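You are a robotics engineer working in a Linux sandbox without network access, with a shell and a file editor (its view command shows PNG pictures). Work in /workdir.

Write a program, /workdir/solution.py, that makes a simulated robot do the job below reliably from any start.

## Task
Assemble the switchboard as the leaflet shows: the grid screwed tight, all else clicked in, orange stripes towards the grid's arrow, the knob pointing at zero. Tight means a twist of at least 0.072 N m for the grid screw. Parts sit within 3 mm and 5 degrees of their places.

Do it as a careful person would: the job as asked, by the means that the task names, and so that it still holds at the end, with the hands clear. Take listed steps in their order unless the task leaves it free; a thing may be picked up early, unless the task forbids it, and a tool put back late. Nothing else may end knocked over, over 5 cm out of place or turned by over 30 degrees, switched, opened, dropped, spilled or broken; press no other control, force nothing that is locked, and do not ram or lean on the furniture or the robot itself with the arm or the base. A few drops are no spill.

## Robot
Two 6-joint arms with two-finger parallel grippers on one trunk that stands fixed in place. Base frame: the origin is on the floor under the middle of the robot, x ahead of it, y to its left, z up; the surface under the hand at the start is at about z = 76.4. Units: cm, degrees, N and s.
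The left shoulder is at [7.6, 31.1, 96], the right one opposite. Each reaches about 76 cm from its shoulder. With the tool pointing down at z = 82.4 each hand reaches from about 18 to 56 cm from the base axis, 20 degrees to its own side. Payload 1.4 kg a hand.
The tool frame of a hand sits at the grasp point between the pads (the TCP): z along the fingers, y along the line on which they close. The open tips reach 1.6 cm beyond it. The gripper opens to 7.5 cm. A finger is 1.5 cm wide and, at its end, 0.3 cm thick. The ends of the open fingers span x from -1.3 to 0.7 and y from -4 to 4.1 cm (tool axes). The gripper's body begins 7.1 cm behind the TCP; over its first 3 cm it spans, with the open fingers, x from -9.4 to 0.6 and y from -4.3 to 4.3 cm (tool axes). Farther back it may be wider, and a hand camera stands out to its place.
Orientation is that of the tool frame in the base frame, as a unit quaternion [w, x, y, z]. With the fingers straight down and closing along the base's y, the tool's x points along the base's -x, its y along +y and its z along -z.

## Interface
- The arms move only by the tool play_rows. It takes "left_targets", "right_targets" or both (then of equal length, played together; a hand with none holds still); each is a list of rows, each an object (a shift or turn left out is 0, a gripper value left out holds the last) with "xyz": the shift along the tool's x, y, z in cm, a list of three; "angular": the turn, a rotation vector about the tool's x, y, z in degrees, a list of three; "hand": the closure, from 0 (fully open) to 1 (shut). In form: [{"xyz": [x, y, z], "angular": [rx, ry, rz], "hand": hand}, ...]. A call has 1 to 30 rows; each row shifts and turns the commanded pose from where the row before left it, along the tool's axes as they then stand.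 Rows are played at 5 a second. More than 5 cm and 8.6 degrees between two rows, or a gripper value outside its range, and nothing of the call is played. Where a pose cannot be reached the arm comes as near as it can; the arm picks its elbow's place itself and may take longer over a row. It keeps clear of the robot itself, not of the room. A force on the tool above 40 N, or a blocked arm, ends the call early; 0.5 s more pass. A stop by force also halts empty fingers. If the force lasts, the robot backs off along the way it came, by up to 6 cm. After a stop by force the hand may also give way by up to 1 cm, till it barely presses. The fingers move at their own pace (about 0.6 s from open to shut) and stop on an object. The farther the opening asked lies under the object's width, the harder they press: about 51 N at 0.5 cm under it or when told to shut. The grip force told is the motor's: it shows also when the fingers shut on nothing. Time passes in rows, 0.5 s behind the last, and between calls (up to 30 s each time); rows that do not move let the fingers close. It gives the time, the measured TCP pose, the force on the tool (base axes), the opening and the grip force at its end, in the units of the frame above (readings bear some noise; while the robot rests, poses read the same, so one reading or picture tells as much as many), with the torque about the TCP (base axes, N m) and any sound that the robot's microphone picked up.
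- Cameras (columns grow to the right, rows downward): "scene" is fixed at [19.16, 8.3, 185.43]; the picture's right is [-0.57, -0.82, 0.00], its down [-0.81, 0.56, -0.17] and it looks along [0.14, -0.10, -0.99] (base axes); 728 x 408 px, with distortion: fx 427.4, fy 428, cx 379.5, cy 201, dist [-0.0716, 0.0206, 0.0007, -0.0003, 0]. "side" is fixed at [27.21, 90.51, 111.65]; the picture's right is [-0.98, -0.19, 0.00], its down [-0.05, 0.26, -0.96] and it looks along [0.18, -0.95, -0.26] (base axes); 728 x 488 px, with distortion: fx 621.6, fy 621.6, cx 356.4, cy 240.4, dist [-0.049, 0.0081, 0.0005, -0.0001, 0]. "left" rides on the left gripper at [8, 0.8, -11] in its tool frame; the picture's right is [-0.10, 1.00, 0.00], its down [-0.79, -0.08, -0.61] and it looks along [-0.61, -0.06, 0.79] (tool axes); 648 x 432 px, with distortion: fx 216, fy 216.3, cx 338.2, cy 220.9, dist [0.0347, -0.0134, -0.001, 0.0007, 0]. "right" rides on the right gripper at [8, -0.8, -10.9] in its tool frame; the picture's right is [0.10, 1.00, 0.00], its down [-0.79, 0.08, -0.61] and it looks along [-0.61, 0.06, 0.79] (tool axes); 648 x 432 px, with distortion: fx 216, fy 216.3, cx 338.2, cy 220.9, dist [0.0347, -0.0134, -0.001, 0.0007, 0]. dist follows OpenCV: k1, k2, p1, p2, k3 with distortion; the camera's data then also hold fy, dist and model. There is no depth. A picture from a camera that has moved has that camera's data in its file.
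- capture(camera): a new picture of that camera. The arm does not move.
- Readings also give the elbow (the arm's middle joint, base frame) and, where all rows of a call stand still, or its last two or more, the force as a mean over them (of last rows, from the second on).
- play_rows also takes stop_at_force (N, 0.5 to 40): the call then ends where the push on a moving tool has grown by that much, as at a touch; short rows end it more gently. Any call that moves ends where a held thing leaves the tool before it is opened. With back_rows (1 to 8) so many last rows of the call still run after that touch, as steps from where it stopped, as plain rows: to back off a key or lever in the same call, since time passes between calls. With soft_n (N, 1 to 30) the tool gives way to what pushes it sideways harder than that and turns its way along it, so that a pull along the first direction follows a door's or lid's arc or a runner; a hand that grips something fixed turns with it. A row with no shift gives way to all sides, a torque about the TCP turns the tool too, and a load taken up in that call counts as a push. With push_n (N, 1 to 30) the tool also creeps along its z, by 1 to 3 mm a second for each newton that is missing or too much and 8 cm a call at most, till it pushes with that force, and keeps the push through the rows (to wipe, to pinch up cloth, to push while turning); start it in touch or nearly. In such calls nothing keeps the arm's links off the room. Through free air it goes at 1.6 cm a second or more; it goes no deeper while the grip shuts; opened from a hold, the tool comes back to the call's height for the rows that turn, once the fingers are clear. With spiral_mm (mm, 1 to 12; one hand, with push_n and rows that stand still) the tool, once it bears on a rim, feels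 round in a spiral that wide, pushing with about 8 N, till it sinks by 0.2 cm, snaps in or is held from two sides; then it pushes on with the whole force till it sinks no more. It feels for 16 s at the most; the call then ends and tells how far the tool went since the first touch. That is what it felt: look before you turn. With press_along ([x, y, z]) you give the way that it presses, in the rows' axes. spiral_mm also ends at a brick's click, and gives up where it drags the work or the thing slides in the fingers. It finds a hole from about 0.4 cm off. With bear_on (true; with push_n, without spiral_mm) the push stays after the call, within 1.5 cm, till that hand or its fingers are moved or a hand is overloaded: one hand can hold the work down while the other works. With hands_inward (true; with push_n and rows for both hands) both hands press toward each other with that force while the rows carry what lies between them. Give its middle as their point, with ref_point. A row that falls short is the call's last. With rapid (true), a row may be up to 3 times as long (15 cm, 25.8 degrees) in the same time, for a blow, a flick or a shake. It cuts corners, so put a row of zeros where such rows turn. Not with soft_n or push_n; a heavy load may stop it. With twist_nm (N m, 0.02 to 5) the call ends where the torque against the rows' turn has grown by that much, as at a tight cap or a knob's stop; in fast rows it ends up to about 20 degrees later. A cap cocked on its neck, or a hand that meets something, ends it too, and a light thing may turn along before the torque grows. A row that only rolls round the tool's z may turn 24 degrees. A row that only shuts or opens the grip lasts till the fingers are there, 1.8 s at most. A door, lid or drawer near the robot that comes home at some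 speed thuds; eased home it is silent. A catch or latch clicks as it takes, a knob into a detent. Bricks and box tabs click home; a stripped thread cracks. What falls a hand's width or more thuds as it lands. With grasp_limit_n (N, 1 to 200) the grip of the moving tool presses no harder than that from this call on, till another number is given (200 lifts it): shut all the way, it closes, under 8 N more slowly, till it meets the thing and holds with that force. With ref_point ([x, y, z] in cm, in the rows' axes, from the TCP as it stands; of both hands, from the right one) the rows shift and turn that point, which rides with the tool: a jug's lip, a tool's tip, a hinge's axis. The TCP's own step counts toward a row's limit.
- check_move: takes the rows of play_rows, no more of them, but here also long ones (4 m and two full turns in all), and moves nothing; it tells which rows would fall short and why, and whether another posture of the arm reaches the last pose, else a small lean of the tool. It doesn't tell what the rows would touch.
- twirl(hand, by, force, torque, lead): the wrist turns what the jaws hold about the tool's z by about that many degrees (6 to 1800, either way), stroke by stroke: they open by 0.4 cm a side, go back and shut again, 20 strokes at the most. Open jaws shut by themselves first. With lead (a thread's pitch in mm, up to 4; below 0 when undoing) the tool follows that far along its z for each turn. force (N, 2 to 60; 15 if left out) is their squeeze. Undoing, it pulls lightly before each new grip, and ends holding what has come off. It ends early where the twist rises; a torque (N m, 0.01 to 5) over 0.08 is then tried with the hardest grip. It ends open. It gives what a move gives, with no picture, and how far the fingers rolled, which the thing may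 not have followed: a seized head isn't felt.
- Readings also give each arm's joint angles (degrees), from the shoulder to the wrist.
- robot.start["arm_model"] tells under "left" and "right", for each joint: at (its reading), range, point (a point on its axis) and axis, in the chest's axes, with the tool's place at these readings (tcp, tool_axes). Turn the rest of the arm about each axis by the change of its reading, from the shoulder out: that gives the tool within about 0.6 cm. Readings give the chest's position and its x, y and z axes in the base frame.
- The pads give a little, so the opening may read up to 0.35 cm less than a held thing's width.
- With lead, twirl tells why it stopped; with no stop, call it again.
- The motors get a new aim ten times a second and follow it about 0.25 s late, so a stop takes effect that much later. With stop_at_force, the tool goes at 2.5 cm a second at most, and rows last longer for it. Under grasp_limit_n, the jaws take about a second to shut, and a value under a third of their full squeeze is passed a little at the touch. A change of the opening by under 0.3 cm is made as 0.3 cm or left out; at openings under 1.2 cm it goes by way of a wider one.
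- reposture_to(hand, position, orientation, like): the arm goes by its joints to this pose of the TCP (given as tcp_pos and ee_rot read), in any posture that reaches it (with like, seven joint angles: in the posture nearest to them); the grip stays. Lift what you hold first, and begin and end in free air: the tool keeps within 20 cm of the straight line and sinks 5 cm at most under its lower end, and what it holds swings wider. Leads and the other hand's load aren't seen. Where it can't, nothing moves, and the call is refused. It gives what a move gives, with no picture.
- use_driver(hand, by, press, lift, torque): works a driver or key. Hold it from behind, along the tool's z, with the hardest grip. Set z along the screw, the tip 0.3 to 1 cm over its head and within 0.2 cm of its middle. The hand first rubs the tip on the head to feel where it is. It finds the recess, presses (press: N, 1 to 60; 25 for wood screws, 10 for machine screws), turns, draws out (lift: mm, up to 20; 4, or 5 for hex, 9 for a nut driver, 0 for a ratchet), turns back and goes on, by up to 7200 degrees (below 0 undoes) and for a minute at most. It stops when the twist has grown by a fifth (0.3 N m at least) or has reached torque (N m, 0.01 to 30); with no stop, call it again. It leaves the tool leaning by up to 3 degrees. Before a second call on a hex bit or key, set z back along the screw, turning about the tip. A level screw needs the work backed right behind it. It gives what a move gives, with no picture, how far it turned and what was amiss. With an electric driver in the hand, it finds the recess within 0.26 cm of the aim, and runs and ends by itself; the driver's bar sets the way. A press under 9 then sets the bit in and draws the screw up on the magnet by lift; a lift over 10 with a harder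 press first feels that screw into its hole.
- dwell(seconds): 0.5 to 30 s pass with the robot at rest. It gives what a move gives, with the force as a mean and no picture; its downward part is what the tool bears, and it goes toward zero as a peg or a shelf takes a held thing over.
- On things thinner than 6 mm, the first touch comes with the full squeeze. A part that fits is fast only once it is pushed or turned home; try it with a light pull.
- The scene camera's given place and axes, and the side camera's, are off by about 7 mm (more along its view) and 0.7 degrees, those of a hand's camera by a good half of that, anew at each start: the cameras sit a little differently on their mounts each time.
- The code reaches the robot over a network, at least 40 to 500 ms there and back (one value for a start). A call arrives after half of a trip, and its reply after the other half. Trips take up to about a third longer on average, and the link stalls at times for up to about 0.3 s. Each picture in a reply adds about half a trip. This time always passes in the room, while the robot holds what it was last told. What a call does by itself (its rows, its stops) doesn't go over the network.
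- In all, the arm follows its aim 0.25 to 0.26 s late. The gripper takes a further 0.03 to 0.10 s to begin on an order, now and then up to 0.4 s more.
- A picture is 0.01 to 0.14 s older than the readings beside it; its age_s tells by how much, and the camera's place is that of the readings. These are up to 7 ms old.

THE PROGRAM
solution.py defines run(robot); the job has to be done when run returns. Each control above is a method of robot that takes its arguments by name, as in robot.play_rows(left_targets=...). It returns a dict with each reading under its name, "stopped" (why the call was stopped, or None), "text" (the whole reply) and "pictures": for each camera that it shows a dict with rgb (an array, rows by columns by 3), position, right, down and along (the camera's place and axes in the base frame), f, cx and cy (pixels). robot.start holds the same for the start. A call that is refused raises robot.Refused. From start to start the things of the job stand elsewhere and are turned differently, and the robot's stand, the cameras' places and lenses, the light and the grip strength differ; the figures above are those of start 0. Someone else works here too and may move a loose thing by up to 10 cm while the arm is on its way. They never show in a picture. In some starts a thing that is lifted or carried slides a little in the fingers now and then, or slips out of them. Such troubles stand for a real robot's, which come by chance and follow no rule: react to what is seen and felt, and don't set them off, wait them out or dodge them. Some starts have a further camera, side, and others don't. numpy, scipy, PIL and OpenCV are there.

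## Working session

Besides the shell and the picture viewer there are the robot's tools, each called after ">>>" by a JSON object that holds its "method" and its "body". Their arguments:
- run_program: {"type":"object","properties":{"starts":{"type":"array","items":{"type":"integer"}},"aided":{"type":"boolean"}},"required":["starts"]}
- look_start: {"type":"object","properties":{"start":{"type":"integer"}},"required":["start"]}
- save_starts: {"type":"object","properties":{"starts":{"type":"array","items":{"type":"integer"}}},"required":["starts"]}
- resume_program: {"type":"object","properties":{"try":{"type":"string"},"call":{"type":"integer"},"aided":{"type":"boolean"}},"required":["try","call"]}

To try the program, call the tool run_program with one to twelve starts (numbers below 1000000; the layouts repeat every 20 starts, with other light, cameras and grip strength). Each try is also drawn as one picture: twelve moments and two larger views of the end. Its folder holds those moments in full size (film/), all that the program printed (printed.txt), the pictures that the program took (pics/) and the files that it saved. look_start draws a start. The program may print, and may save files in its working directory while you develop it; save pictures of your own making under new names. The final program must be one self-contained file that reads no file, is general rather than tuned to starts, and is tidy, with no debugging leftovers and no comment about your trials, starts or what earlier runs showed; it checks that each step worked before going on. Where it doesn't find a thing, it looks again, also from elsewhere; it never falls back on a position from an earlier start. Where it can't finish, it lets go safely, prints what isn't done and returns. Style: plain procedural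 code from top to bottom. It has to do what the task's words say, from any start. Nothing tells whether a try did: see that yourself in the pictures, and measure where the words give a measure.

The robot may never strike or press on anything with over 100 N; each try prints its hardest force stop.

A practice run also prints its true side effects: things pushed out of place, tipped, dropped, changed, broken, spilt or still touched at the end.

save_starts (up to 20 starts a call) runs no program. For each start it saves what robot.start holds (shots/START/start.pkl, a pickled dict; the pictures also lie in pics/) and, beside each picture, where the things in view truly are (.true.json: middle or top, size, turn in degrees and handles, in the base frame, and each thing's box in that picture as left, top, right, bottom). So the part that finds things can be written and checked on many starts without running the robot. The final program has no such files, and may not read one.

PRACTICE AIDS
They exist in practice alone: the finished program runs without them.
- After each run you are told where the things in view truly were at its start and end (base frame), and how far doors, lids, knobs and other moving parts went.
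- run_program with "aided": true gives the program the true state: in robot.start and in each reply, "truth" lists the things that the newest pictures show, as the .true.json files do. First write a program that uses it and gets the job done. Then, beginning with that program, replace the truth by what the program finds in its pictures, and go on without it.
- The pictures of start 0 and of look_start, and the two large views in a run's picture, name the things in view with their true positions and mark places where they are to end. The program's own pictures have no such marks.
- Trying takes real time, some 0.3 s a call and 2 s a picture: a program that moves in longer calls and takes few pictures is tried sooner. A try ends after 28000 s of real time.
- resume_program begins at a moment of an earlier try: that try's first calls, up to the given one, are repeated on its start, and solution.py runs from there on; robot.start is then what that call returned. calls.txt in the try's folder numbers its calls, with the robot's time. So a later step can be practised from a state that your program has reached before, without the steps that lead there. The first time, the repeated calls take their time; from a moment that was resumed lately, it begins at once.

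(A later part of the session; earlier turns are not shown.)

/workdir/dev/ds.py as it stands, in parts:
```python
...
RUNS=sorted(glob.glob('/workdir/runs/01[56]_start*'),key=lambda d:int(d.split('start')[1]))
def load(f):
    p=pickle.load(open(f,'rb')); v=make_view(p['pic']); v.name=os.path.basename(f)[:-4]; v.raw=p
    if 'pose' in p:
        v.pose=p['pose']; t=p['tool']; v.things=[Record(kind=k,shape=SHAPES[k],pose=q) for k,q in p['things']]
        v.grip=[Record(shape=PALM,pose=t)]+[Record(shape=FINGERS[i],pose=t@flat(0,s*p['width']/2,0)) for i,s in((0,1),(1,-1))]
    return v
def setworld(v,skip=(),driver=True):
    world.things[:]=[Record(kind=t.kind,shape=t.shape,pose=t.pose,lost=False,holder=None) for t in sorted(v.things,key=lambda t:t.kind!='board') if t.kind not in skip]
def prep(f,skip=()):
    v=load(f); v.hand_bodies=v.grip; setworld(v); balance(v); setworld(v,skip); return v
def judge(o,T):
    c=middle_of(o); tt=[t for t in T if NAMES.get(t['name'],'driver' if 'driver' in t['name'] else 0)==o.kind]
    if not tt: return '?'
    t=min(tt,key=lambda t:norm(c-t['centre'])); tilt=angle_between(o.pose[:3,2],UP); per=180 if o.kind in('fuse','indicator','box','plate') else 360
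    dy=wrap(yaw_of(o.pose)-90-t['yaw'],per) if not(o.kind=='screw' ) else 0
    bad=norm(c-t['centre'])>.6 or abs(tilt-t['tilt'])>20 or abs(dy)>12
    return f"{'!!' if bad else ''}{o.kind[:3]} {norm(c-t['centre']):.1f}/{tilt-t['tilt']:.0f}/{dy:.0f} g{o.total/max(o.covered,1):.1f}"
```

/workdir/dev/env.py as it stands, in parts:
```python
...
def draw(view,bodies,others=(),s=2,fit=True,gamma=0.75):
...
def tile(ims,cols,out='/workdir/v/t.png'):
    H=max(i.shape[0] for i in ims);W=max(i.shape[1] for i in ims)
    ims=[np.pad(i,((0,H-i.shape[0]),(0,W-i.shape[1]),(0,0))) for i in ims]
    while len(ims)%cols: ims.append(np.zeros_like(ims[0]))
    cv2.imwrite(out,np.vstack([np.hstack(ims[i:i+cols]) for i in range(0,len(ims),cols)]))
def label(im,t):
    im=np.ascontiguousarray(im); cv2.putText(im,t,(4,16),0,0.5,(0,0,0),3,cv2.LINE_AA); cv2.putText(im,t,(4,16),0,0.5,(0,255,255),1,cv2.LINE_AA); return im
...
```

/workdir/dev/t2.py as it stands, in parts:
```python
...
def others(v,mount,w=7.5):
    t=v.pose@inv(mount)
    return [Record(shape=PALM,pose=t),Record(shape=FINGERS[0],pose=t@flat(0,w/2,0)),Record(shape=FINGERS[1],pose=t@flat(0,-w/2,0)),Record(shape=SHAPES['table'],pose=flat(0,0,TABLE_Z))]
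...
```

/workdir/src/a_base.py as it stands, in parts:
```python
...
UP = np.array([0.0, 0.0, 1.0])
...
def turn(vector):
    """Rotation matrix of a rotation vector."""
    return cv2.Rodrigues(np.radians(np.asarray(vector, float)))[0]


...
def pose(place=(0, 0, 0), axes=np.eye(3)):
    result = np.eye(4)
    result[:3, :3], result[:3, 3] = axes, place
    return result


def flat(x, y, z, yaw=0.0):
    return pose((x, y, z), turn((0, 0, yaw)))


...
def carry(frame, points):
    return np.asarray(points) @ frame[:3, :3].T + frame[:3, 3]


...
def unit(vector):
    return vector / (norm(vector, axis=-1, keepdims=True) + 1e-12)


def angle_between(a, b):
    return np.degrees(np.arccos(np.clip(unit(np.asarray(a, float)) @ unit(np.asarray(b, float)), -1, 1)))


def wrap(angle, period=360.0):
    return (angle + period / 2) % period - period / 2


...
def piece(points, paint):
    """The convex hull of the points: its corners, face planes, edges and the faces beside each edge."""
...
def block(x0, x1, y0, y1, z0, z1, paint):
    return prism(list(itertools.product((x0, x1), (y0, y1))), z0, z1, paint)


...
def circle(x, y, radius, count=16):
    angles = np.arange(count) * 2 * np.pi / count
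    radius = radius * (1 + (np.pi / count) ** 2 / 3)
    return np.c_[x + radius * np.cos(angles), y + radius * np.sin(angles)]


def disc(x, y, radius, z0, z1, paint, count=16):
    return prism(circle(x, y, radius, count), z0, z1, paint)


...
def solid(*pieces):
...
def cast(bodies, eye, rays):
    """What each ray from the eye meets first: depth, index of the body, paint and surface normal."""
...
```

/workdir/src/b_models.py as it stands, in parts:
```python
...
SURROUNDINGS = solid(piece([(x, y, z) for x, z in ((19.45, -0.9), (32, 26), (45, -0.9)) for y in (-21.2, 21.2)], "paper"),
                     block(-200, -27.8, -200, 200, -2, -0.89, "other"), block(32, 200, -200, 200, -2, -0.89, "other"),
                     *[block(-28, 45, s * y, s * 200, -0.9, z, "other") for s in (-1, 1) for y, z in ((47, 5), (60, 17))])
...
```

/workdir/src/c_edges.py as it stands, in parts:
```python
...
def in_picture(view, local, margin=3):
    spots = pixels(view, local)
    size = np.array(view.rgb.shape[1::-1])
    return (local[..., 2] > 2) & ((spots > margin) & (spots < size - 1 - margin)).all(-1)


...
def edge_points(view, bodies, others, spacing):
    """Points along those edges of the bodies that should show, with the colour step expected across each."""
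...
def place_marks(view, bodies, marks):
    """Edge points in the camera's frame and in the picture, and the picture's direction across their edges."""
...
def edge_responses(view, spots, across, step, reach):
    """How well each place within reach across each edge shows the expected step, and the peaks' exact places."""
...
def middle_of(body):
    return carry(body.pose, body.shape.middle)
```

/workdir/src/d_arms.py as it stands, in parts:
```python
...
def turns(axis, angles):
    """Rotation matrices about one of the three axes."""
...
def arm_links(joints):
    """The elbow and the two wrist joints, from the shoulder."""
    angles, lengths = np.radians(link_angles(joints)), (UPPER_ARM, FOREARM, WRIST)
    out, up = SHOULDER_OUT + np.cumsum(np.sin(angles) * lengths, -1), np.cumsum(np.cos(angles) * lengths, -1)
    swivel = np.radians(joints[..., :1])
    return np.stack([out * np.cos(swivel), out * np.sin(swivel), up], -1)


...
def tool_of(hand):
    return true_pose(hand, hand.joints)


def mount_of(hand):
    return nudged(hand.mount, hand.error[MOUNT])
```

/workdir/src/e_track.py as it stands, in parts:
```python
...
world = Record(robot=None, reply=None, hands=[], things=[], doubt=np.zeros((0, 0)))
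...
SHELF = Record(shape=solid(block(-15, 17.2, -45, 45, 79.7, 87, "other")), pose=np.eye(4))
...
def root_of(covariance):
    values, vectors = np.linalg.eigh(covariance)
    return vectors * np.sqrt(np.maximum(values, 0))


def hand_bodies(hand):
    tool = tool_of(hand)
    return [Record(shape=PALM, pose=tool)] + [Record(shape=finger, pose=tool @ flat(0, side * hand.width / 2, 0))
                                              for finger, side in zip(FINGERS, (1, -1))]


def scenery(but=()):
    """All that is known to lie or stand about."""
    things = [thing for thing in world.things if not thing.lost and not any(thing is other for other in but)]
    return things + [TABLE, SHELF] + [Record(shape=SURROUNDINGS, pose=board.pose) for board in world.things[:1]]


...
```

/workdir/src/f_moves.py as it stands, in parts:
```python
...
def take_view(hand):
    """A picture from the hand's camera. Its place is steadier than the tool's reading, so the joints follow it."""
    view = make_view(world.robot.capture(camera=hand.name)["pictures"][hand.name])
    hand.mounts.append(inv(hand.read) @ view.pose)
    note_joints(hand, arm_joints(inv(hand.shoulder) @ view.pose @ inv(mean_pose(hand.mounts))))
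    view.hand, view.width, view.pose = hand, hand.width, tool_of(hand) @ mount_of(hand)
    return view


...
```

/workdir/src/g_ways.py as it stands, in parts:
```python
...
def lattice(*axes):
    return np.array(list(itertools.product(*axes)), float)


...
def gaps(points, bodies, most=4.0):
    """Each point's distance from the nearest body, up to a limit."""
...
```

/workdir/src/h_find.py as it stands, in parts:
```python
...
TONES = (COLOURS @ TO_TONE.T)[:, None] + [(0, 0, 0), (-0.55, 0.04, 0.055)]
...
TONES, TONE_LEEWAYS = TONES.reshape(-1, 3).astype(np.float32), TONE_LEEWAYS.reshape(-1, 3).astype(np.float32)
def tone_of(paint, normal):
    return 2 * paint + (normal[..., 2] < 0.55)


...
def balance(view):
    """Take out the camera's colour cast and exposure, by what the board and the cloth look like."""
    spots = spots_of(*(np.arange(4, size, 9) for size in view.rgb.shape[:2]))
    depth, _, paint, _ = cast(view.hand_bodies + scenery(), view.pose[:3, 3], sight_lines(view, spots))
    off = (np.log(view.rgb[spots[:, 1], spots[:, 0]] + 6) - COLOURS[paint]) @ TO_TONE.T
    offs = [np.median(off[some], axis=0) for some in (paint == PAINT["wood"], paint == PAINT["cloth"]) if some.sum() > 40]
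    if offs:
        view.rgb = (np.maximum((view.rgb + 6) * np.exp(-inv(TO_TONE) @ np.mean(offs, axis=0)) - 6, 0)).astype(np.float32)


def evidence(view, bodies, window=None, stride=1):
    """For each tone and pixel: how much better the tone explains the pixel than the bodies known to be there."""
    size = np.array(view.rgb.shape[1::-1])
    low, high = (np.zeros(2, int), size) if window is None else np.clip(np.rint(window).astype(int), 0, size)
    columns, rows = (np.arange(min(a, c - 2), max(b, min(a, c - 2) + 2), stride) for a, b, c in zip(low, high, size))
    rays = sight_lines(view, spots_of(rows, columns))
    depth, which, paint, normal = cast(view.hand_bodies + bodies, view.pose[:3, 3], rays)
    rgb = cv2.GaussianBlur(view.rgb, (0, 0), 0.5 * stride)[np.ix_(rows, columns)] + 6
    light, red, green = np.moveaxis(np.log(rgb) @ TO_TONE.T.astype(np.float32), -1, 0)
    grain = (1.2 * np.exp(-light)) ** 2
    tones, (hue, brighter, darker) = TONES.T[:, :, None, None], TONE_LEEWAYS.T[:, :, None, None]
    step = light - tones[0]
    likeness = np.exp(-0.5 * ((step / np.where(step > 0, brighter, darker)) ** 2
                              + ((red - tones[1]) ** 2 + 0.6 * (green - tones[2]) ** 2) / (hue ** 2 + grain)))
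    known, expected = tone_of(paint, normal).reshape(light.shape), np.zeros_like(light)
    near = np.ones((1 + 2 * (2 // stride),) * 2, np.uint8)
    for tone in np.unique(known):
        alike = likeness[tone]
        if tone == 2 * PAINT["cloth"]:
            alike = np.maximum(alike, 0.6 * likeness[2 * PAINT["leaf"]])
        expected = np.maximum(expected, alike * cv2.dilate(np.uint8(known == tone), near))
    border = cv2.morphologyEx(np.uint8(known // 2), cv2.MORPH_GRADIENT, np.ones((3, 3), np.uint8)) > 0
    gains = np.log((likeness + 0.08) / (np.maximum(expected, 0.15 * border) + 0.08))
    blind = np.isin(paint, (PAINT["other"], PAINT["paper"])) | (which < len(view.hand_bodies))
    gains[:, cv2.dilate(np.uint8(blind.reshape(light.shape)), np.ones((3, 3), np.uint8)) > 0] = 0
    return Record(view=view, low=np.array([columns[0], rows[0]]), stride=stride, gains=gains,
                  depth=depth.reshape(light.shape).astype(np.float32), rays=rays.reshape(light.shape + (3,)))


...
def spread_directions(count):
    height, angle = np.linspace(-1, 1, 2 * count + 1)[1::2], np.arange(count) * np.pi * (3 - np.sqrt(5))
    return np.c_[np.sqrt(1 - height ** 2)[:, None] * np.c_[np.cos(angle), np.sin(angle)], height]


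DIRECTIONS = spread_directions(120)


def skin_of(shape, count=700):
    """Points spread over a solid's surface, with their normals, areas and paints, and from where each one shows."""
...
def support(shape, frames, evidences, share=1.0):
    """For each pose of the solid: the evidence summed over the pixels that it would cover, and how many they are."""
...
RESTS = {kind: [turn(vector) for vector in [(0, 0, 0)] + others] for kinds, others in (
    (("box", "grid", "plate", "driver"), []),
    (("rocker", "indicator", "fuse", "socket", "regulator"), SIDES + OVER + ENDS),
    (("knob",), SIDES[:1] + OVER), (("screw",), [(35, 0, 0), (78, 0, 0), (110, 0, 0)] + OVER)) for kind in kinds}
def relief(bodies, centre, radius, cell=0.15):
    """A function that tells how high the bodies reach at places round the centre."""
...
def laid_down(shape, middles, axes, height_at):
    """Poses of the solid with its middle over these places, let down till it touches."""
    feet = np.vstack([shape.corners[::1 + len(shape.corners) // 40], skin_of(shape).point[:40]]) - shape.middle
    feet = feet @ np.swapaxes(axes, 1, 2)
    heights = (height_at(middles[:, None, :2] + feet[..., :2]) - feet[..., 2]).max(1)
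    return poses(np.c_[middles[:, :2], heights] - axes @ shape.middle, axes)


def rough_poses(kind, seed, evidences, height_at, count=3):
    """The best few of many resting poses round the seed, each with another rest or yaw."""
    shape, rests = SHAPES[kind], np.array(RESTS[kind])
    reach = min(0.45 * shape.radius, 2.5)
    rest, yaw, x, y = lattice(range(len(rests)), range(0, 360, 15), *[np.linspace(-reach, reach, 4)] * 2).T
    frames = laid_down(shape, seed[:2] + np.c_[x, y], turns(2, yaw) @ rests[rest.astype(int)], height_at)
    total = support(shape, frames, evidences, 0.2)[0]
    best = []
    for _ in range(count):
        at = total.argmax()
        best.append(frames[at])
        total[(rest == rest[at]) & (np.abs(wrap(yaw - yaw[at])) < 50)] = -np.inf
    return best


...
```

```bash
cd /workdir && python3 - <<'EOF'
p='src/h_find.py'; s=open(p).read()
s=s[:s.index("def rough_poses")]
s+='''def rough_poses(body, seed, evidences, height_at, count=3):
    """The best few of many resting poses round the seed, each with another rest or yaw."""
    shape, rests = body.shape, np.array(RESTS[body.kind])
    steps = np.linspace(-0.45, 0.45, 4 if shape.radius < 6 else 9) * shape.radius
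    rest, yaw, x, y = lattice(range(len(rests)), range(0, 360, 15), steps, steps).T
    frames = laid_down(shape, seed[:2] + np.c_[x, y], turns(2, yaw) @ rests[rest.astype(int)], height_at)
    total = support(shape, frames, evidences, 0.2)[0]
    best = []
    for _ in range(count):
        at = total.argmax()
        best.append(frames[at])
        total[(rest == rest[at]) & (np.abs(wrap(yaw - yaw[at])) < 50)] = -np.inf
    return best


def polish(body, frame, evidences, height_at, doubts, rounds=6, count=120, share=0.5):
    """Move a resting pose till it has the most support. Returns it, its support and the pixels covered."""
    shape, random = body.shape, np.random.default_rng(0)
    mean, spread, middle = np.zeros(6), np.diag(doubts), carry(frame, shape.middle)
    for _ in range(rounds):
        twists = mean + np.vstack([np.zeros(6), random.normal(size=(count, 6)) @ spread.T])
        axes = Rotation.from_rotvec(np.radians(twists[:, 3:])).as_matrix() @ frame[:3, :3]
        frames = laid_down(shape, middle + twists[:, :3], axes, height_at)
        frames[:, 2, 3] += twists[:, 2] - (STRIP_HEIGHT * (axes[:, 2, 2] > 0.96) if body.kind == "screw" else 0)
        total, covered = support(shape, frames, evidences, share)
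        tilt = np.abs(axes[:, 2] @ np.array(RESTS[body.kind])[:, 2].T).max(1)
        order = np.argsort(covered.mean() * (twists[:, 2] ** 2 + 1.5 * (1 - tilt)) - total)
        best = twists[order[:count // 8]]
        mean, spread = best.mean(0), root_of(0.8 * np.cov(best.T) + 0.25 * spread @ spread.T)
    total, covered = support(shape, frames[order[:1]], evidences)
    return Record(kind=body.kind, shape=shape, pose=frames[order[0]], total=total[0], covered=covered[0])


def best_pose(body, seed, evidences, height_at):
    tilt = 0.3 if body.shape.radius > 6 else 14 if body.kind == "screw" else 6
    doubts = np.array([min(0.15 * body.shape.radius, 0.9)] * 2 + [0.1, tilt, tilt, 7])
    found = [polish(body, frame, evidences, height_at, doubts, 4, 64, 0.35)
             for frame in rough_poses(body, seed, evidences, height_at)]
    return polish(body, max(found, key=lambda each: each.total).pose, evidences, height_at, 0.5 * doubts)


def seeds_of(wanted, evidences, count):
    """The places where the most of the wanted bodies' paints shows unexplained."""
    radius = np.mean([body.shape.radius for body in wanted])
    paints = np.unique(np.concatenate([body.shape.paints for body in wanted]))
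    cell, corner = min(0.4, radius / 4), np.array([5.0, -75.0])
    heap, seen = np.zeros((2, int(88 / cell), int(150 / cell)), np.float32)
    for each in evidences:
        gain = each.gains[np.r_[2 * paints, 2 * paints + 1]].max(0)
        depth = np.minimum(each.depth, 200) + min(0.45 * radius, 1.6) / np.minimum(each.rays[..., 2], -0.2)
        cells = ((each.view.pose[:2, 3] + each.rays[..., :2] * depth[..., None] - corner) / cell).astype(int)
        good = (gain != 0) & (depth < 50) & ((cells >= 0) & (cells < heap.shape)).all(-1)
        np.add.at(heap, tuple(cells[good].T), np.maximum(gain[good] - 0.5, 0))
        np.add.at(seen, tuple(cells[good].T), 1)
    heap, seen = (cv2.GaussianBlur(each, (0, 0), 0.42 * radius / cell) for each in (heap, seen))
    heap, seeds = heap / (seen + 0.25), []
    while len(seeds) < count and heap.max() > 0.05:
        row, column = np.unravel_index(heap.argmax(), heap.shape)
        seeds.append(np.r_[corner + cell * (np.array([row, column]) + 0.5), BOARD_Z + 0.3 * min(radius, 4)])
        cv2.circle(heap, (int(column), int(row)), int(1.15 * radius / cell), 0, -1)
    return seeds


def covered_by(body, each):
    """The pixels of an evidence that the body would cover, with its depth and tone at each."""
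    rays, eye = each.rays.reshape(-1, 3), each.view.pose[:3, 3]
    near = np.flatnonzero(norm(np.cross(unit(rays), middle_of(body) - eye), axis=1) < body.shape.radius)
    depth, _, paint, normal = cast([body], eye, rays[near])
    met = depth < each.depth.ravel()[near] + 0.4
    return near[met], depth[met], tone_of(paint, normal)[met]


def exact_support(body, evidences):
    """Like support, but pixel by pixel, so that small markings tell."""
    total, covered = 0.0, 0
    for each in evidences:
        at, _, tone = covered_by(body, each)
        total += each.gains.reshape(len(TONES), -1)[tone, at].sum() * each.stride ** 2
        covered += len(at) * each.stride ** 2
    return total, covered


def explain(evidences, body):
    """What a body that has been found covers is no evidence for others."""
    for each in evidences:
        mask = np.zeros(each.depth.shape, np.uint8)
        mask.ravel()[covered_by(body, each)[0]] = 1
        each.gains[:, cv2.dilate(mask, np.ones((3, 3), np.uint8)) > 0] = 0


def convincing(total, covered):
    return total > 0.25 * covered + 3 * np.sqrt(covered) + 5


def search(wanted, evidences, bodies, seeds):
    """Where the wanted bodies lie, as pairs of a body and its find. The best supported take their places first."""
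    offers, taken, wanted = [], [], list(wanted)
    for seed in seeds:
        height_at = relief(bodies, seed, 2 + 1.6 * max(body.shape.radius for body in wanted), 0.2)
        near = [each for each in evidences if in_picture(each.view, carry(inv(each.view.pose), seed), -20)]
        near = sorted(near, key=lambda each: -np.count_nonzero(
            each.gains[0].ravel()[covered_by(Record(shape=SHAPES["knob"], pose=pose(seed)), each)[0]]))[:3]
        if near:
            offers += [best_pose(body, seed, near, height_at) for body in {body.kind: body for body in wanted}.values()]
    for offer in sorted(offers, key=lambda each: -each.total):
        apart = all(gaps(carry(offer.pose, skin_of(offer.shape).point[:200]), [other]).min() > -0.25
                    and norm(middle_of(offer) - middle_of(other)) > 0.5 * offer.shape.radius for _, other in taken)
        kinds = [body.kind for body in wanted]
        if offer.kind in kinds and apart and convincing(offer.total, offer.covered):
            taken.append((wanted.pop(kinds.index(offer.kind)), offer))
    world.offers = offers
    return taken
'''
s=s.replace("DIRECTIONS = spread_directions(120)","DIRECTIONS = spread_directions(120)\nSTRIP_HEIGHT = 0.55")
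open(p,'w').write(s)
EOF
cat > dev/t10.py <<'EOF'
from ds import *
SM=['rocker']*4+['indicator','fuse','socket','regulator']
W=lambda ks:[Record(kind=k,shape=SHAPES[k]) for k in ks]
for d in RUNS:
    T=pickle.load(open(d+'/truth.pk','rb')); ALL=set(SM)|{'screw','box','grid','plate','driver','knob'}
    V=[prep(f,ALL) for f in sorted(glob.glob(d+'/*survey.pkl'))]; t0=time.time()
    E=[evidence(v,scenery(),stride=2) for v in V]; out=[]
    for ks in(['box'],['grid'],['plate'],['driver'],SM,['knob']):
        w=W(ks); got=search(w,E,scenery(),seeds_of(w,E,len(ks)+2)); out+=[judge(o,T) for _,o in got]+['!!no '+ks[0]]*(len(got)<len(ks))
        for _,o in got: explain(E,o)
    print(d.split('start')[1],f'{time.time()-t0:.1f}s',*out)
EOF
cd dev && python3 t10.py
```

```text
0 13.2s box 0.1/0/1 g2.1 gri 0.1/0/-0 g1.7 pla 0.1/1/0 g1.4 !!dri 58.5/-0/-1 g1.5 reg 0.2/2/-2 g1.8 soc 0.0/2/-4 g1.8 roc 0.1/4/3 g1.5 fus 0.2/-2/-1 g1.3 roc 0.1/2/1 g1.5 roc 0.1/1/0 g1.8 !!ind 0.2/-3/-48 g1.3 roc 0.0/0/3 g1.5 !!kno 29.0/107/-170 g1.4
2 12.5s box 0.2/0/-0 g1.8 gri 0.2/0/1 g1.8 pla 0.0/0/-0 g1.2 dri 0.4/-1/-3 g0.8 !!soc 0.2/4/82 g1.8 fus 0.1/-1/-6 g1.5 !!reg 0.2/1/90 g1.4 !!ind 0.1/-1/46 g1.3 roc 0.1/5/3 g1.4 roc 0.2/8/-1 g1.5 roc 0.1/5/2 g1.5 roc 0.2/7/1 g1.5 !!kno 0.2/172/156 g1.2
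4 12.6s box 0.1/0/0 g2.1 gri 0.0/0/0 g1.8 pla 0.1/0/0 g0.8 !!no driver roc 0.1/4/-1 g1.7 roc 0.1/3/-1 g1.7 roc 0.1/4/1 g1.9 fus 0.5/2/-7 g1.7 ind 0.2/-8/-1 g1.5 !!roc 0.3/9/-178 g1.7 reg 0.3/0/-1 g1.7 !!soc 2.4/83/58 g0.4 !!kno 0.1/175/-126 g1.2
5 12.8s box 0.4/1/0 g1.8 !!gri 0.1/1/180 g1.8 pla 0.1/0/1 g1.3 dri 0.4/-1/-2 g0.9 soc 0.1/5/-2 g1.9 reg 0.2/4/1 g1.7 ind 0.2/5/2 g1.3 roc 0.1/4/3 g1.6 fus 0.2/-5/-2 g1.4 roc 0.3/7/2 g1.5 roc 0.2/6/1 g1.5 roc 0.2/8/1 g1.5 !!kno 0.1/171/-129 g1.2
8 12.6s box 0.2/0/-0 g2.0 gri 0.1/0/0 g1.8 pla 0.0/1/-1 g1.3 dri 0.4/-1/-2 g0.8 reg 0.1/3/-1 g1.6 soc 0.3/0/-3 g1.6 ind 0.2/-3/-0 g1.2 roc 0.1/7/4 g1.5 roc 0.2/4/2 g1.5 fus 0.3/2/-4 g1.0 roc 0.2/6/2 g1.5 roc 0.2/6/2 g1.5 !!kno 0.5/89/-73 g1.1
9 12.7s box 0.2/1/-0 g1.9 gri 0.1/0/1 g1.7 pla 0.2/0/0 g1.3 dri 0.5/-1/-4 g0.7 soc 0.1/4/1 g2.0 reg 0.3/3/-1 g1.9 roc 0.1/3/1 g1.7 roc 0.1/3/2 g1.6 !!fus 0.4/-5/73 g1.3 roc 0.2/6/5 g1.5 !!roc 41.1/84/170 g1.4 !!ind 41.0/-86/5 g0.9 !!kno 0.1/174/37 g1.3
10 13.7s box 0.2/0/-1 g1.9 gri 0.2/0/-1 g1.8 pla 0.1/0/-1 g1.2 dri 0.3/-1/-2 g0.9 soc 0.2/5/-3 g1.5 reg 0.4/2/-6 g1.5 roc 0.1/4/5 g1.6 roc 0.1/3/3 g1.5 roc 0.2/6/4 g1.4 !!fus 0.3/3/19 g0.9 roc 0.2/8/1 g1.3 ind 0.1/-8/0 g0.9 !!kno 0.2/169/70 g1.2
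15 14.0s box 0.3/0/1 g1.9 gri 0.1/0/-0 g1.7 pla 0.1/0/0 g1.4 !!dri 46.3/0/138 g0.3 reg 0.2/2/0 g1.8 !!soc 0.2/4/178 g1.7 fus 0.3/-5/-1 g1.5 roc 0.1/4/3 g1.7 roc 0.2/9/5 g1.5 ind 0.1/-1/0 g1.1 roc 0.1/2/4 g1.6 roc 0.2/6/7 g1.4 !!kno 0.1/2/153 g1.1
16 12.1s box 0.1/0/0 g2.2 !!gri 0.2/0/-179 g1.5 pla 0.2/0/1 g1.3 dri 0.3/-0/-3 g0.7 !!soc 0.1/4/-178 g1.7 reg 0.4/1/-2 g1.5 !!roc 37.0/88/22 g1.3 roc 0.1/2/-2 g1.7 fus 0.2/-1/-3 g1.3 roc 0.1/4/4 g1.6 roc 0.1/4/2 g1.7 !!ind 53.8/-84/71 g0.9 !!kno 0.4/91/-93 g1.1
19 12.5s box 0.1/0/-1 g2.0 gri 0.1/0/-1 g1.8 pla 0.1/1/-1 g0.9 !!dri 33.6/-1/-98 g1.4 !!soc 0.1/3/177 g1.6 reg 0.3/3/-2 g1.5 roc 0.1/4/-0 g1.5 !!roc 46.7/176/80 g1.6 fus 0.2/-5/2 g1.4 roc 0.1/3/3 g1.2 roc 0.1/3/4 g1.5 !!ind 70.4/-101/-14 g0.8 !!kno 0.4/92/-104 g1.3
```

```bash
cd /workdir && cat > dev/t12.py <<'EOF'
from ds import *
ims=[]
for s in sys.argv[1:]:
    d=[r for r in RUNS if r.endswith('start'+s)][0]
    for f in sorted(glob.glob(d+'/*survey.pkl')):
        v=prep(f,{'driver'}); e=evidence(v,scenery(),stride=2)
        ps=[PAINT[k] for k in('white','grey','black','red')]; g=e.gains[np.r_[2*np.array(ps),2*np.array(ps)+1]].max(0)
        im=cv2.resize(np.clip(v.rgb[...,::-1],0,255).astype('u1'),g.shape[::-1],interpolation=cv2.INTER_AREA)
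        m=im.copy(); m[g==0]=m[g==0]//2+np.array([60,0,0],'u1'); m[g>1.0]=(0,255,0); ims.append(label(m,s+' '+v.name))
tile(ims,5)
EOF
cd dev && python3 t12.py 9 16 19 0
```

```text
(no output)
```

View /workdir/v/t.png

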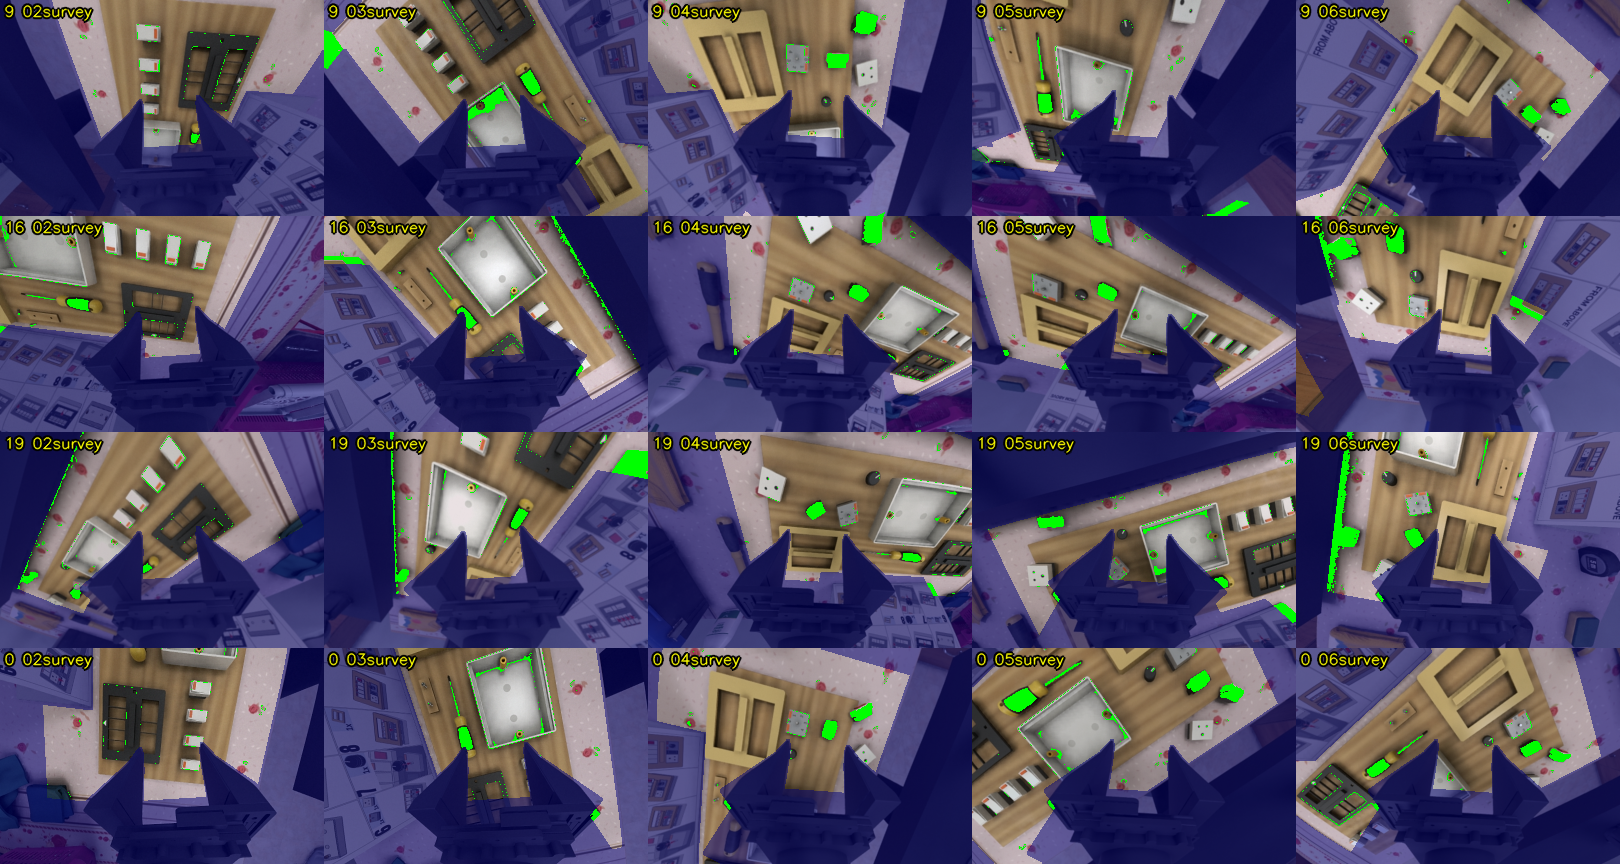

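```bash
cd /workdir && python3 - <<'EOF'
p='src/b_models.py'; s=open(p).read()
s=s.replace('''                     block(-200, -27.8''','''                     piece([(x, y, z) for x, z in ((21.5, -0.9), (34, 26), (45, -0.9)) for y in (-25, 25)], "other"),
                     block(-200, -27.8''')
s+='''LINK = solid(disc(0, 0, 6.0, -5, 30, "other", 8))
'''
open(p,'w').write(s)
p='src/e_track.py'; s=open(p).read()
s=s.replace('''def scenery(but=()):''','''def robot_bodies(hand):
    """What of the robot may stand before this hand's camera."""
    bodies = hand_bodies(hand) + [Record(shape=SHELF.shape, pose=flat(0.8, 0, 0))]
    for arm in world.hands:
        joints = arm.shoulder[:3, 3] + np.vstack([np.zeros(3), arm_links(arm.joints)])
        links = [(joints[0], joints[1]), (joints[1], joints[2])] + [(joints[2], tool_of(arm)[:3, 3])] * (arm is not hand)
        bodies += [Record(shape=LINK, pose=pose(start, turn_onto(UP, end - start))) for start, end in links]
    return bodies


def scenery(but=()):''')
open(p,'w').write(s)
p='src/a_base.py'; s=open(p).read()
s=s.replace('''def wrap(angle''','''def turn_onto(a, b):
    """The shortest turn that brings one direction onto another."""
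    return turn(unit(np.cross(a, b)) * angle_between(a, b))


def wrap(angle''')
open(p,'w').write(s)
p='src/f_moves.py'; s=open(p).read()
s=s.replace('''    view.hand, view.width, view.pose = hand, hand.width, tool_of(hand) @ mount_of(hand)
''','''    view.hand, view.width, view.pose = hand, hand.width, tool_of(hand) @ mount_of(hand)
    view.robot = robot_bodies(hand)
''')
open(p,'w').write(s)
p='src/h_find.py'; s=open(p).read()
s=s.replace("view.hand_bodies","view.robot")
s=s.replace('''    gains[:, cv2.dilate(np.uint8(blind.reshape(light.shape)), np.ones((3, 3), np.uint8)) > 0] = 0
''','''    gains[:, cv2.dilate(np.uint8(blind.reshape(light.shape)), near) > 0] = 0
''')
s=s.replace('''def convincing(total, covered):
    return total > 0.25 * covered + 3 * np.sqrt(covered) + 5
''','''def outline_share(body, views, others, slack=2):
    """Which share of the body's edges the pictures show within a few pixels of where they should."""
    found = []
    for view in views:
        marks = edge_points(view, [body], view.robot + others, 5)
        if len(marks.body):
            strength, peak, _ = edge_responses(view, *place_marks(view, [body], marks)[1:], marks.step, slack)
            found += list((strength * peak).max(1) > 0.5)
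    return np.sum(found) / (len(found) + 4)


def convincing(total, covered):
    return total > 0.25 * covered + 3 * np.sqrt(covered) + 5
''')
s=s.replace('''        if near:
            offers += [best_pose(body, seed, near, height_at) for body in {body.kind: body for body in wanted}.values()]
    for offer in sorted(offers, key=lambda each: -each.total):''','''        for body in {body.kind: body for body in wanted}.values() if near else []:
            offers.append(best_pose(body, seed, near, height_at))
            offers[-1].share = outline_share(offers[-1], [each.view for each in near], bodies)
    for offer in sorted(offers, key=lambda each: -each.total * each.share):''')
s=s.replace("if offer.kind in kinds and apart and convincing","if offer.kind in kinds and apart and offer.share > 0.4 and convincing")
s=s.replace('''    frames = laid_down(shape, seed[:2] + np.c_[x, y], turns(2, yaw) @ rests[rest.astype(int)], height_at)
''','''    axes, skin = turns(2, yaw) @ rests[rest.astype(int)], skin_of(shape)
    bulk = np.average(skin.point, axis=0, weights=skin.area) - shape.middle
    frames = laid_down(shape, seed[:2] + np.c_[x, y] - (axes @ bulk)[:, :2], axes, height_at)
''')
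open(p,'w').write(s)
p='dev/ds.py'; s=open(p).read()
s=s.replace("v=load(f); v.hand_bodies=v.grip; setworld(v);","""v=load(f)
    if not world.hands:
        world.hands[:]=pickle.load(open(os.path.dirname(f)+'/cal.state','rb'))['hands']; world.park=[h.joints for h in world.hands]
    for h,j in zip(world.hands,world.park): h.joints=v.raw['joints'] if h.name==v.raw['cam'] else j
    v.robot=v.grip+robot_bodies(world.hands[v.raw['cam']=='right'])[3:]; setworld(v);""").replace("def prep(f,skip=()):\n    v=load(f)\n","def prep(f,skip=()):\n    v=load(f)\n")
s=s.replace("g{o.total/max(o.covered,1):.1f}\"","g{o.total/max(o.covered,1):.1f} s{getattr(o,'share',0):.1f}\"")
open(p,'w').write(s)
EOF
cd dev && sed -i 's/len(ks)+2/len(ks)+3/' t10.py && python3 t10.py
```

```text
0 16.2s box 0.1/0/0 g2.1 s1.0 gri 0.2/0/-0 g1.7 s0.9 pla 0.0/0/-0 g1.4 s1.0 dri 0.4/-1/-2 g0.7 s0.8 reg 0.2/4/-2 g1.8 s0.9 roc 0.1/4/2 g1.5 s0.9 roc 0.1/4/3 g1.8 s0.9 roc 0.1/3/1 g1.5 s0.9 fus 0.3/-2/-0 g1.3 s0.8 !!ind 0.2/-0/-46 g1.3 s0.8 roc 0.0/3/0 g1.5 s0.8 !!soc 0.1/3/177 g1.9 s0.6 !!kno 0.1/171/-102 g1.0 s0.9
2 16.1s box 0.2/1/0 g1.8 s0.8 gri 0.2/0/0 g1.8 s0.9 pla 0.0/0/-0 g1.2 s1.0 dri 0.4/-1/-3 g0.8 s0.7 soc 0.2/3/-2 g1.9 s0.9 fus 0.1/-1/-7 g1.5 s0.8 !!ind 0.2/-5/49 g1.3 s0.8 roc 0.1/5/5 g1.5 s0.9 roc 0.1/5/4 g1.4 s0.7 !!reg 0.1/-1/87 g1.4 s0.6 roc 0.2/8/-2 g1.4 s0.8 roc 0.2/6/1 g1.6 s0.8 !!kno 0.1/171/-62 g1.3 s1.0
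4 16.8s box 0.1/1/-0 g2.1 s0.9 gri 0.1/0/0 g1.8 s0.9 !!no plate dri 0.4/-1/-3 g0.8 s0.8 roc 0.0/2/-0 g1.7 s0.9 roc 0.1/3/0 g1.7 s0.9 roc 0.2/3/1 g1.8 s0.9 ind 0.2/-8/1 g1.5 s0.8 roc 0.1/2/-3 g1.9 s0.7 fus 0.2/0/-9 g1.7 s0.7 reg 0.3/2/-2 g1.7 s0.9 !!no rocker !!kno 0.1/170/29 g1.2 s0.9
5 17.7s box 0.3/1/-1 g1.8 s0.7 gri 0.1/1/0 g1.8 s0.9 pla 0.1/0/0 g1.3 s1.0 dri 0.3/-1/-2 g0.9 s0.7 soc 0.1/3/-2 g1.9 s1.0 reg 0.2/1/1 g1.7 s0.9 roc 0.0/7/1 g1.6 s0.9 fus 0.2/0/5 g1.3 s0.9 ind 0.3/6/2 g1.3 s0.8 roc 0.1/5/2 g1.6 s0.9 roc 0.1/7/0 g1.5 s0.9 roc 0.1/6/2 g1.5 s0.7 !!kno 0.1/176/59 g1.1 s0.9
8 16.5s box 0.3/0/-1 g2.0 s0.8 gri 0.2/1/-0 g1.8 s0.9 pla 0.1/0/-1 g1.3 s1.0 dri 0.5/-1/-3 g0.8 s0.7 reg 0.2/4/-1 g1.6 s0.9 soc 0.3/-2/-3 g1.6 s0.9 ind 0.2/-6/0 g1.3 s0.9 roc 0.1/7/1 g1.5 s0.9 roc 0.1/3/3 g1.5 s0.9 fus 0.2/1/4 g1.1 s0.9 roc 0.1/6/3 g1.5 s0.8 roc 0.2/8/5 g1.5 s0.7 !!kno 0.4/94/-13 g1.2 s0.6
9 16.6s box 0.0/0/-1 g1.9 s0.9 gri 0.1/0/0 g1.7 s0.9 pla 0.1/0/0 g1.3 s1.0 dri 0.4/-1/-4 g0.7 s0.8 soc 0.1/3/1 g2.0 s0.8 reg 0.3/2/-1 g1.9 s0.7 roc 0.1/3/0 g1.7 s0.9 roc 0.2/2/1 g1.6 s0.9 !!roc 41.2/80/170 g1.4 s0.8 !!fus 0.6/-7/84 g1.3 s0.6 roc 0.2/4/7 g1.5 s0.7 !!ind 41.0/-86/5 g0.9 s0.6 !!kno 0.1/174/51 g1.4 s0.9
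10 17.0s box 0.1/1/-1 g1.9 s0.9 gri 0.2/1/-0 g1.8 s0.9 pla 0.1/0/0 g1.2 s1.0 dri 0.3/-1/-2 g0.9 s0.7 !!soc 0.1/1/177 g1.4 s0.7 roc 0.1/6/5 g1.6 s0.9 roc 0.1/4/3 g1.5 s1.0 reg 0.4/2/-6 g1.4 s0.4 roc 0.1/5/-1 g1.3 s0.9 fus 0.4/-1/7 g1.0 s0.9 roc 0.2/8/0 g1.3 s0.8 ind 0.1/-3/2 g1.0 s0.9 !!kno 0.1/168/71 g1.2 s1.0
15 17.8s box 0.3/0/1 g1.9 s0.7 gri 0.1/0/-1 g1.7 s0.9 pla 0.1/0/0 g1.4 s1.0 !!no driver reg 0.2/3/1 g1.8 s0.8 fus 0.3/-4/0 g1.5 s0.8 roc 0.1/3/5 g1.6 s0.9 !!soc 0.2/2/177 g1.7 s0.5 roc 0.1/11/4 g1.6 s0.8 ind 0.1/-2/1 g1.1 s0.9 roc 0.1/0/3 g1.6 s0.9 roc 0.1/5/9 g1.3 s0.7 !!kno 0.2/8/144 g1.1 s0.9
16 15.4s box 0.2/0/2 g2.1 s0.9 gri 0.3/0/-1 g1.4 s0.9 pla 0.2/0/-0 g1.2 s1.0 dri 0.3/-1/-3 g0.7 s0.8 !!soc 0.1/2/-179 g1.7 s0.6 reg 0.3/1/1 g1.5 s0.9 !!ind 0.2/-2/-81 g1.4 s0.7 roc 0.1/3/-1 g1.7 s0.9 roc 0.1/4/3 g1.6 s0.8 roc 0.2/6/1 g1.6 s0.8 fus 0.4/7/-6 g1.3 s0.6 roc 0.1/4/2 g1.5 s0.8 !!kno 0.4/92/-91 g1.2 s0.6
19 15.5s box 0.1/0/-0 g2.0 s0.9 gri 0.1/0/-0 g1.8 s0.9 pla 0.1/0/-1 g0.9 s1.0 dri 0.3/0/-3 g0.6 s0.8 !!soc 0.1/1/176 g1.6 s0.7 roc 0.1/3/0 g1.5 s0.9 reg 0.3/5/-2 g1.5 s0.7 roc 0.2/5/1 g1.3 s0.9 fus 0.2/-5/1 g1.4 s0.8 ind 0.1/-6/-2 g1.6 s0.6 roc 0.1/3/1 g1.2 s0.9 roc 0.1/3/2 g1.5 s0.6 !!kno 0.5/98/-95 g1.3 s0.6
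```

```bash
cd /workdir/dev && cat > t13.py <<'EOF'
from ds import *
SM=['rocker']*4+['indicator','fuse','socket','regulator']
W=lambda ks:[Record(kind=k,shape=SHAPES[k]) for k in ks]
ims=[]
for s,upto in (('9',5),('4',5),('15',4)):
    d=[r for r in RUNS if r.endswith('start'+s)][0]
    T=pickle.load(open(d+'/truth.pk','rb')); ALL=set(SM)|{'screw','box','grid','plate','driver','knob'}
    V=[prep(f,ALL) for f in sorted(glob.glob(d+'/*survey.pkl'))]
    E=[evidence(v,scenery(),stride=2) for v in V]; found=[]
    for ks in (['box'],['grid'],['plate'],['driver'],SM,['knob'])[:upto]:
        w=W(ks); seeds=seeds_of(w,E,len(ks)+3); got=search(w,E,scenery(),seeds)
        if len(got)<len(ks) or s=='9' and len(ks)>1: print(s,ks[0],[list(np.round(x[:2]).astype(int).tolist()) for x in seeds],*[f'{o.kind[:3]}{middle_of(o)[:2].round()} {o.total:.0f}/{o.covered:.0f} s{o.share:.1f};' for o in sorted(world.offers,key=lambda o:-o.total)[:(4 if len(ks)==1 else 0)]],*[f'{o.kind[:3]}{middle_of(o)[:2].round()}' for _,o in got])
        for _,o in got: explain(E,o); found.append(o)
    for v in V: ims.append(label(cv2.resize(draw(v,found,v.robot+scenery(),1),None,fx=.6,fy=.6,interpolation=cv2.INTER_AREA),s+' '+v.name))
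tile(ims,5)
EOF
python3 t13.py
```

```text
9 rocker [[30, -20], [46, -24], [42, 29], [42, 34], [31, -30], [42, 17], [42, 23], [37, -24], [46, -28], [40, -14], [30, -17]] soc[ 30. -20.] reg[ 46. -24.] roc[43. 34.] roc[43. 29.] roc[ 37. -24.] fus[ 31. -30.] roc[43. 23.] ind[43. 17.]
4 plate [[51, -27], [52, -12], [64, -20], [39, -19]] pla[ 58. -15.] 3028/76669 s0.1; pla[ 47. -32.] 2187/10660 s0.2; pla[ 60. -23.] 0/6805 s0.2; pla[ 47. -26.] -5443/12995 s0.2;
4 rocker [[18, -15], [32, 41], [37, -22], [17, -24], [33, 34], [33, 22], [33, 28], [19, -8], [15, -15], [15, -7], [16, -20]] roc[33. 22.] roc[33. 28.] roc[33. 34.] ind[20. -8.] roc[33. 40.] fus[ 20. -15.] reg[ 37. -22.]
15 driver [[86, -58], [51, -38], [48, 15], [48, 4]] dri[ 88. -52.] 1461/4464 s0.2; dri[42. -3.] -510/1929 s0.1; dri[ 56. -36.] -1019/9302 s0.1; dri[48.  9.] -2916/6207 s0.1;
```

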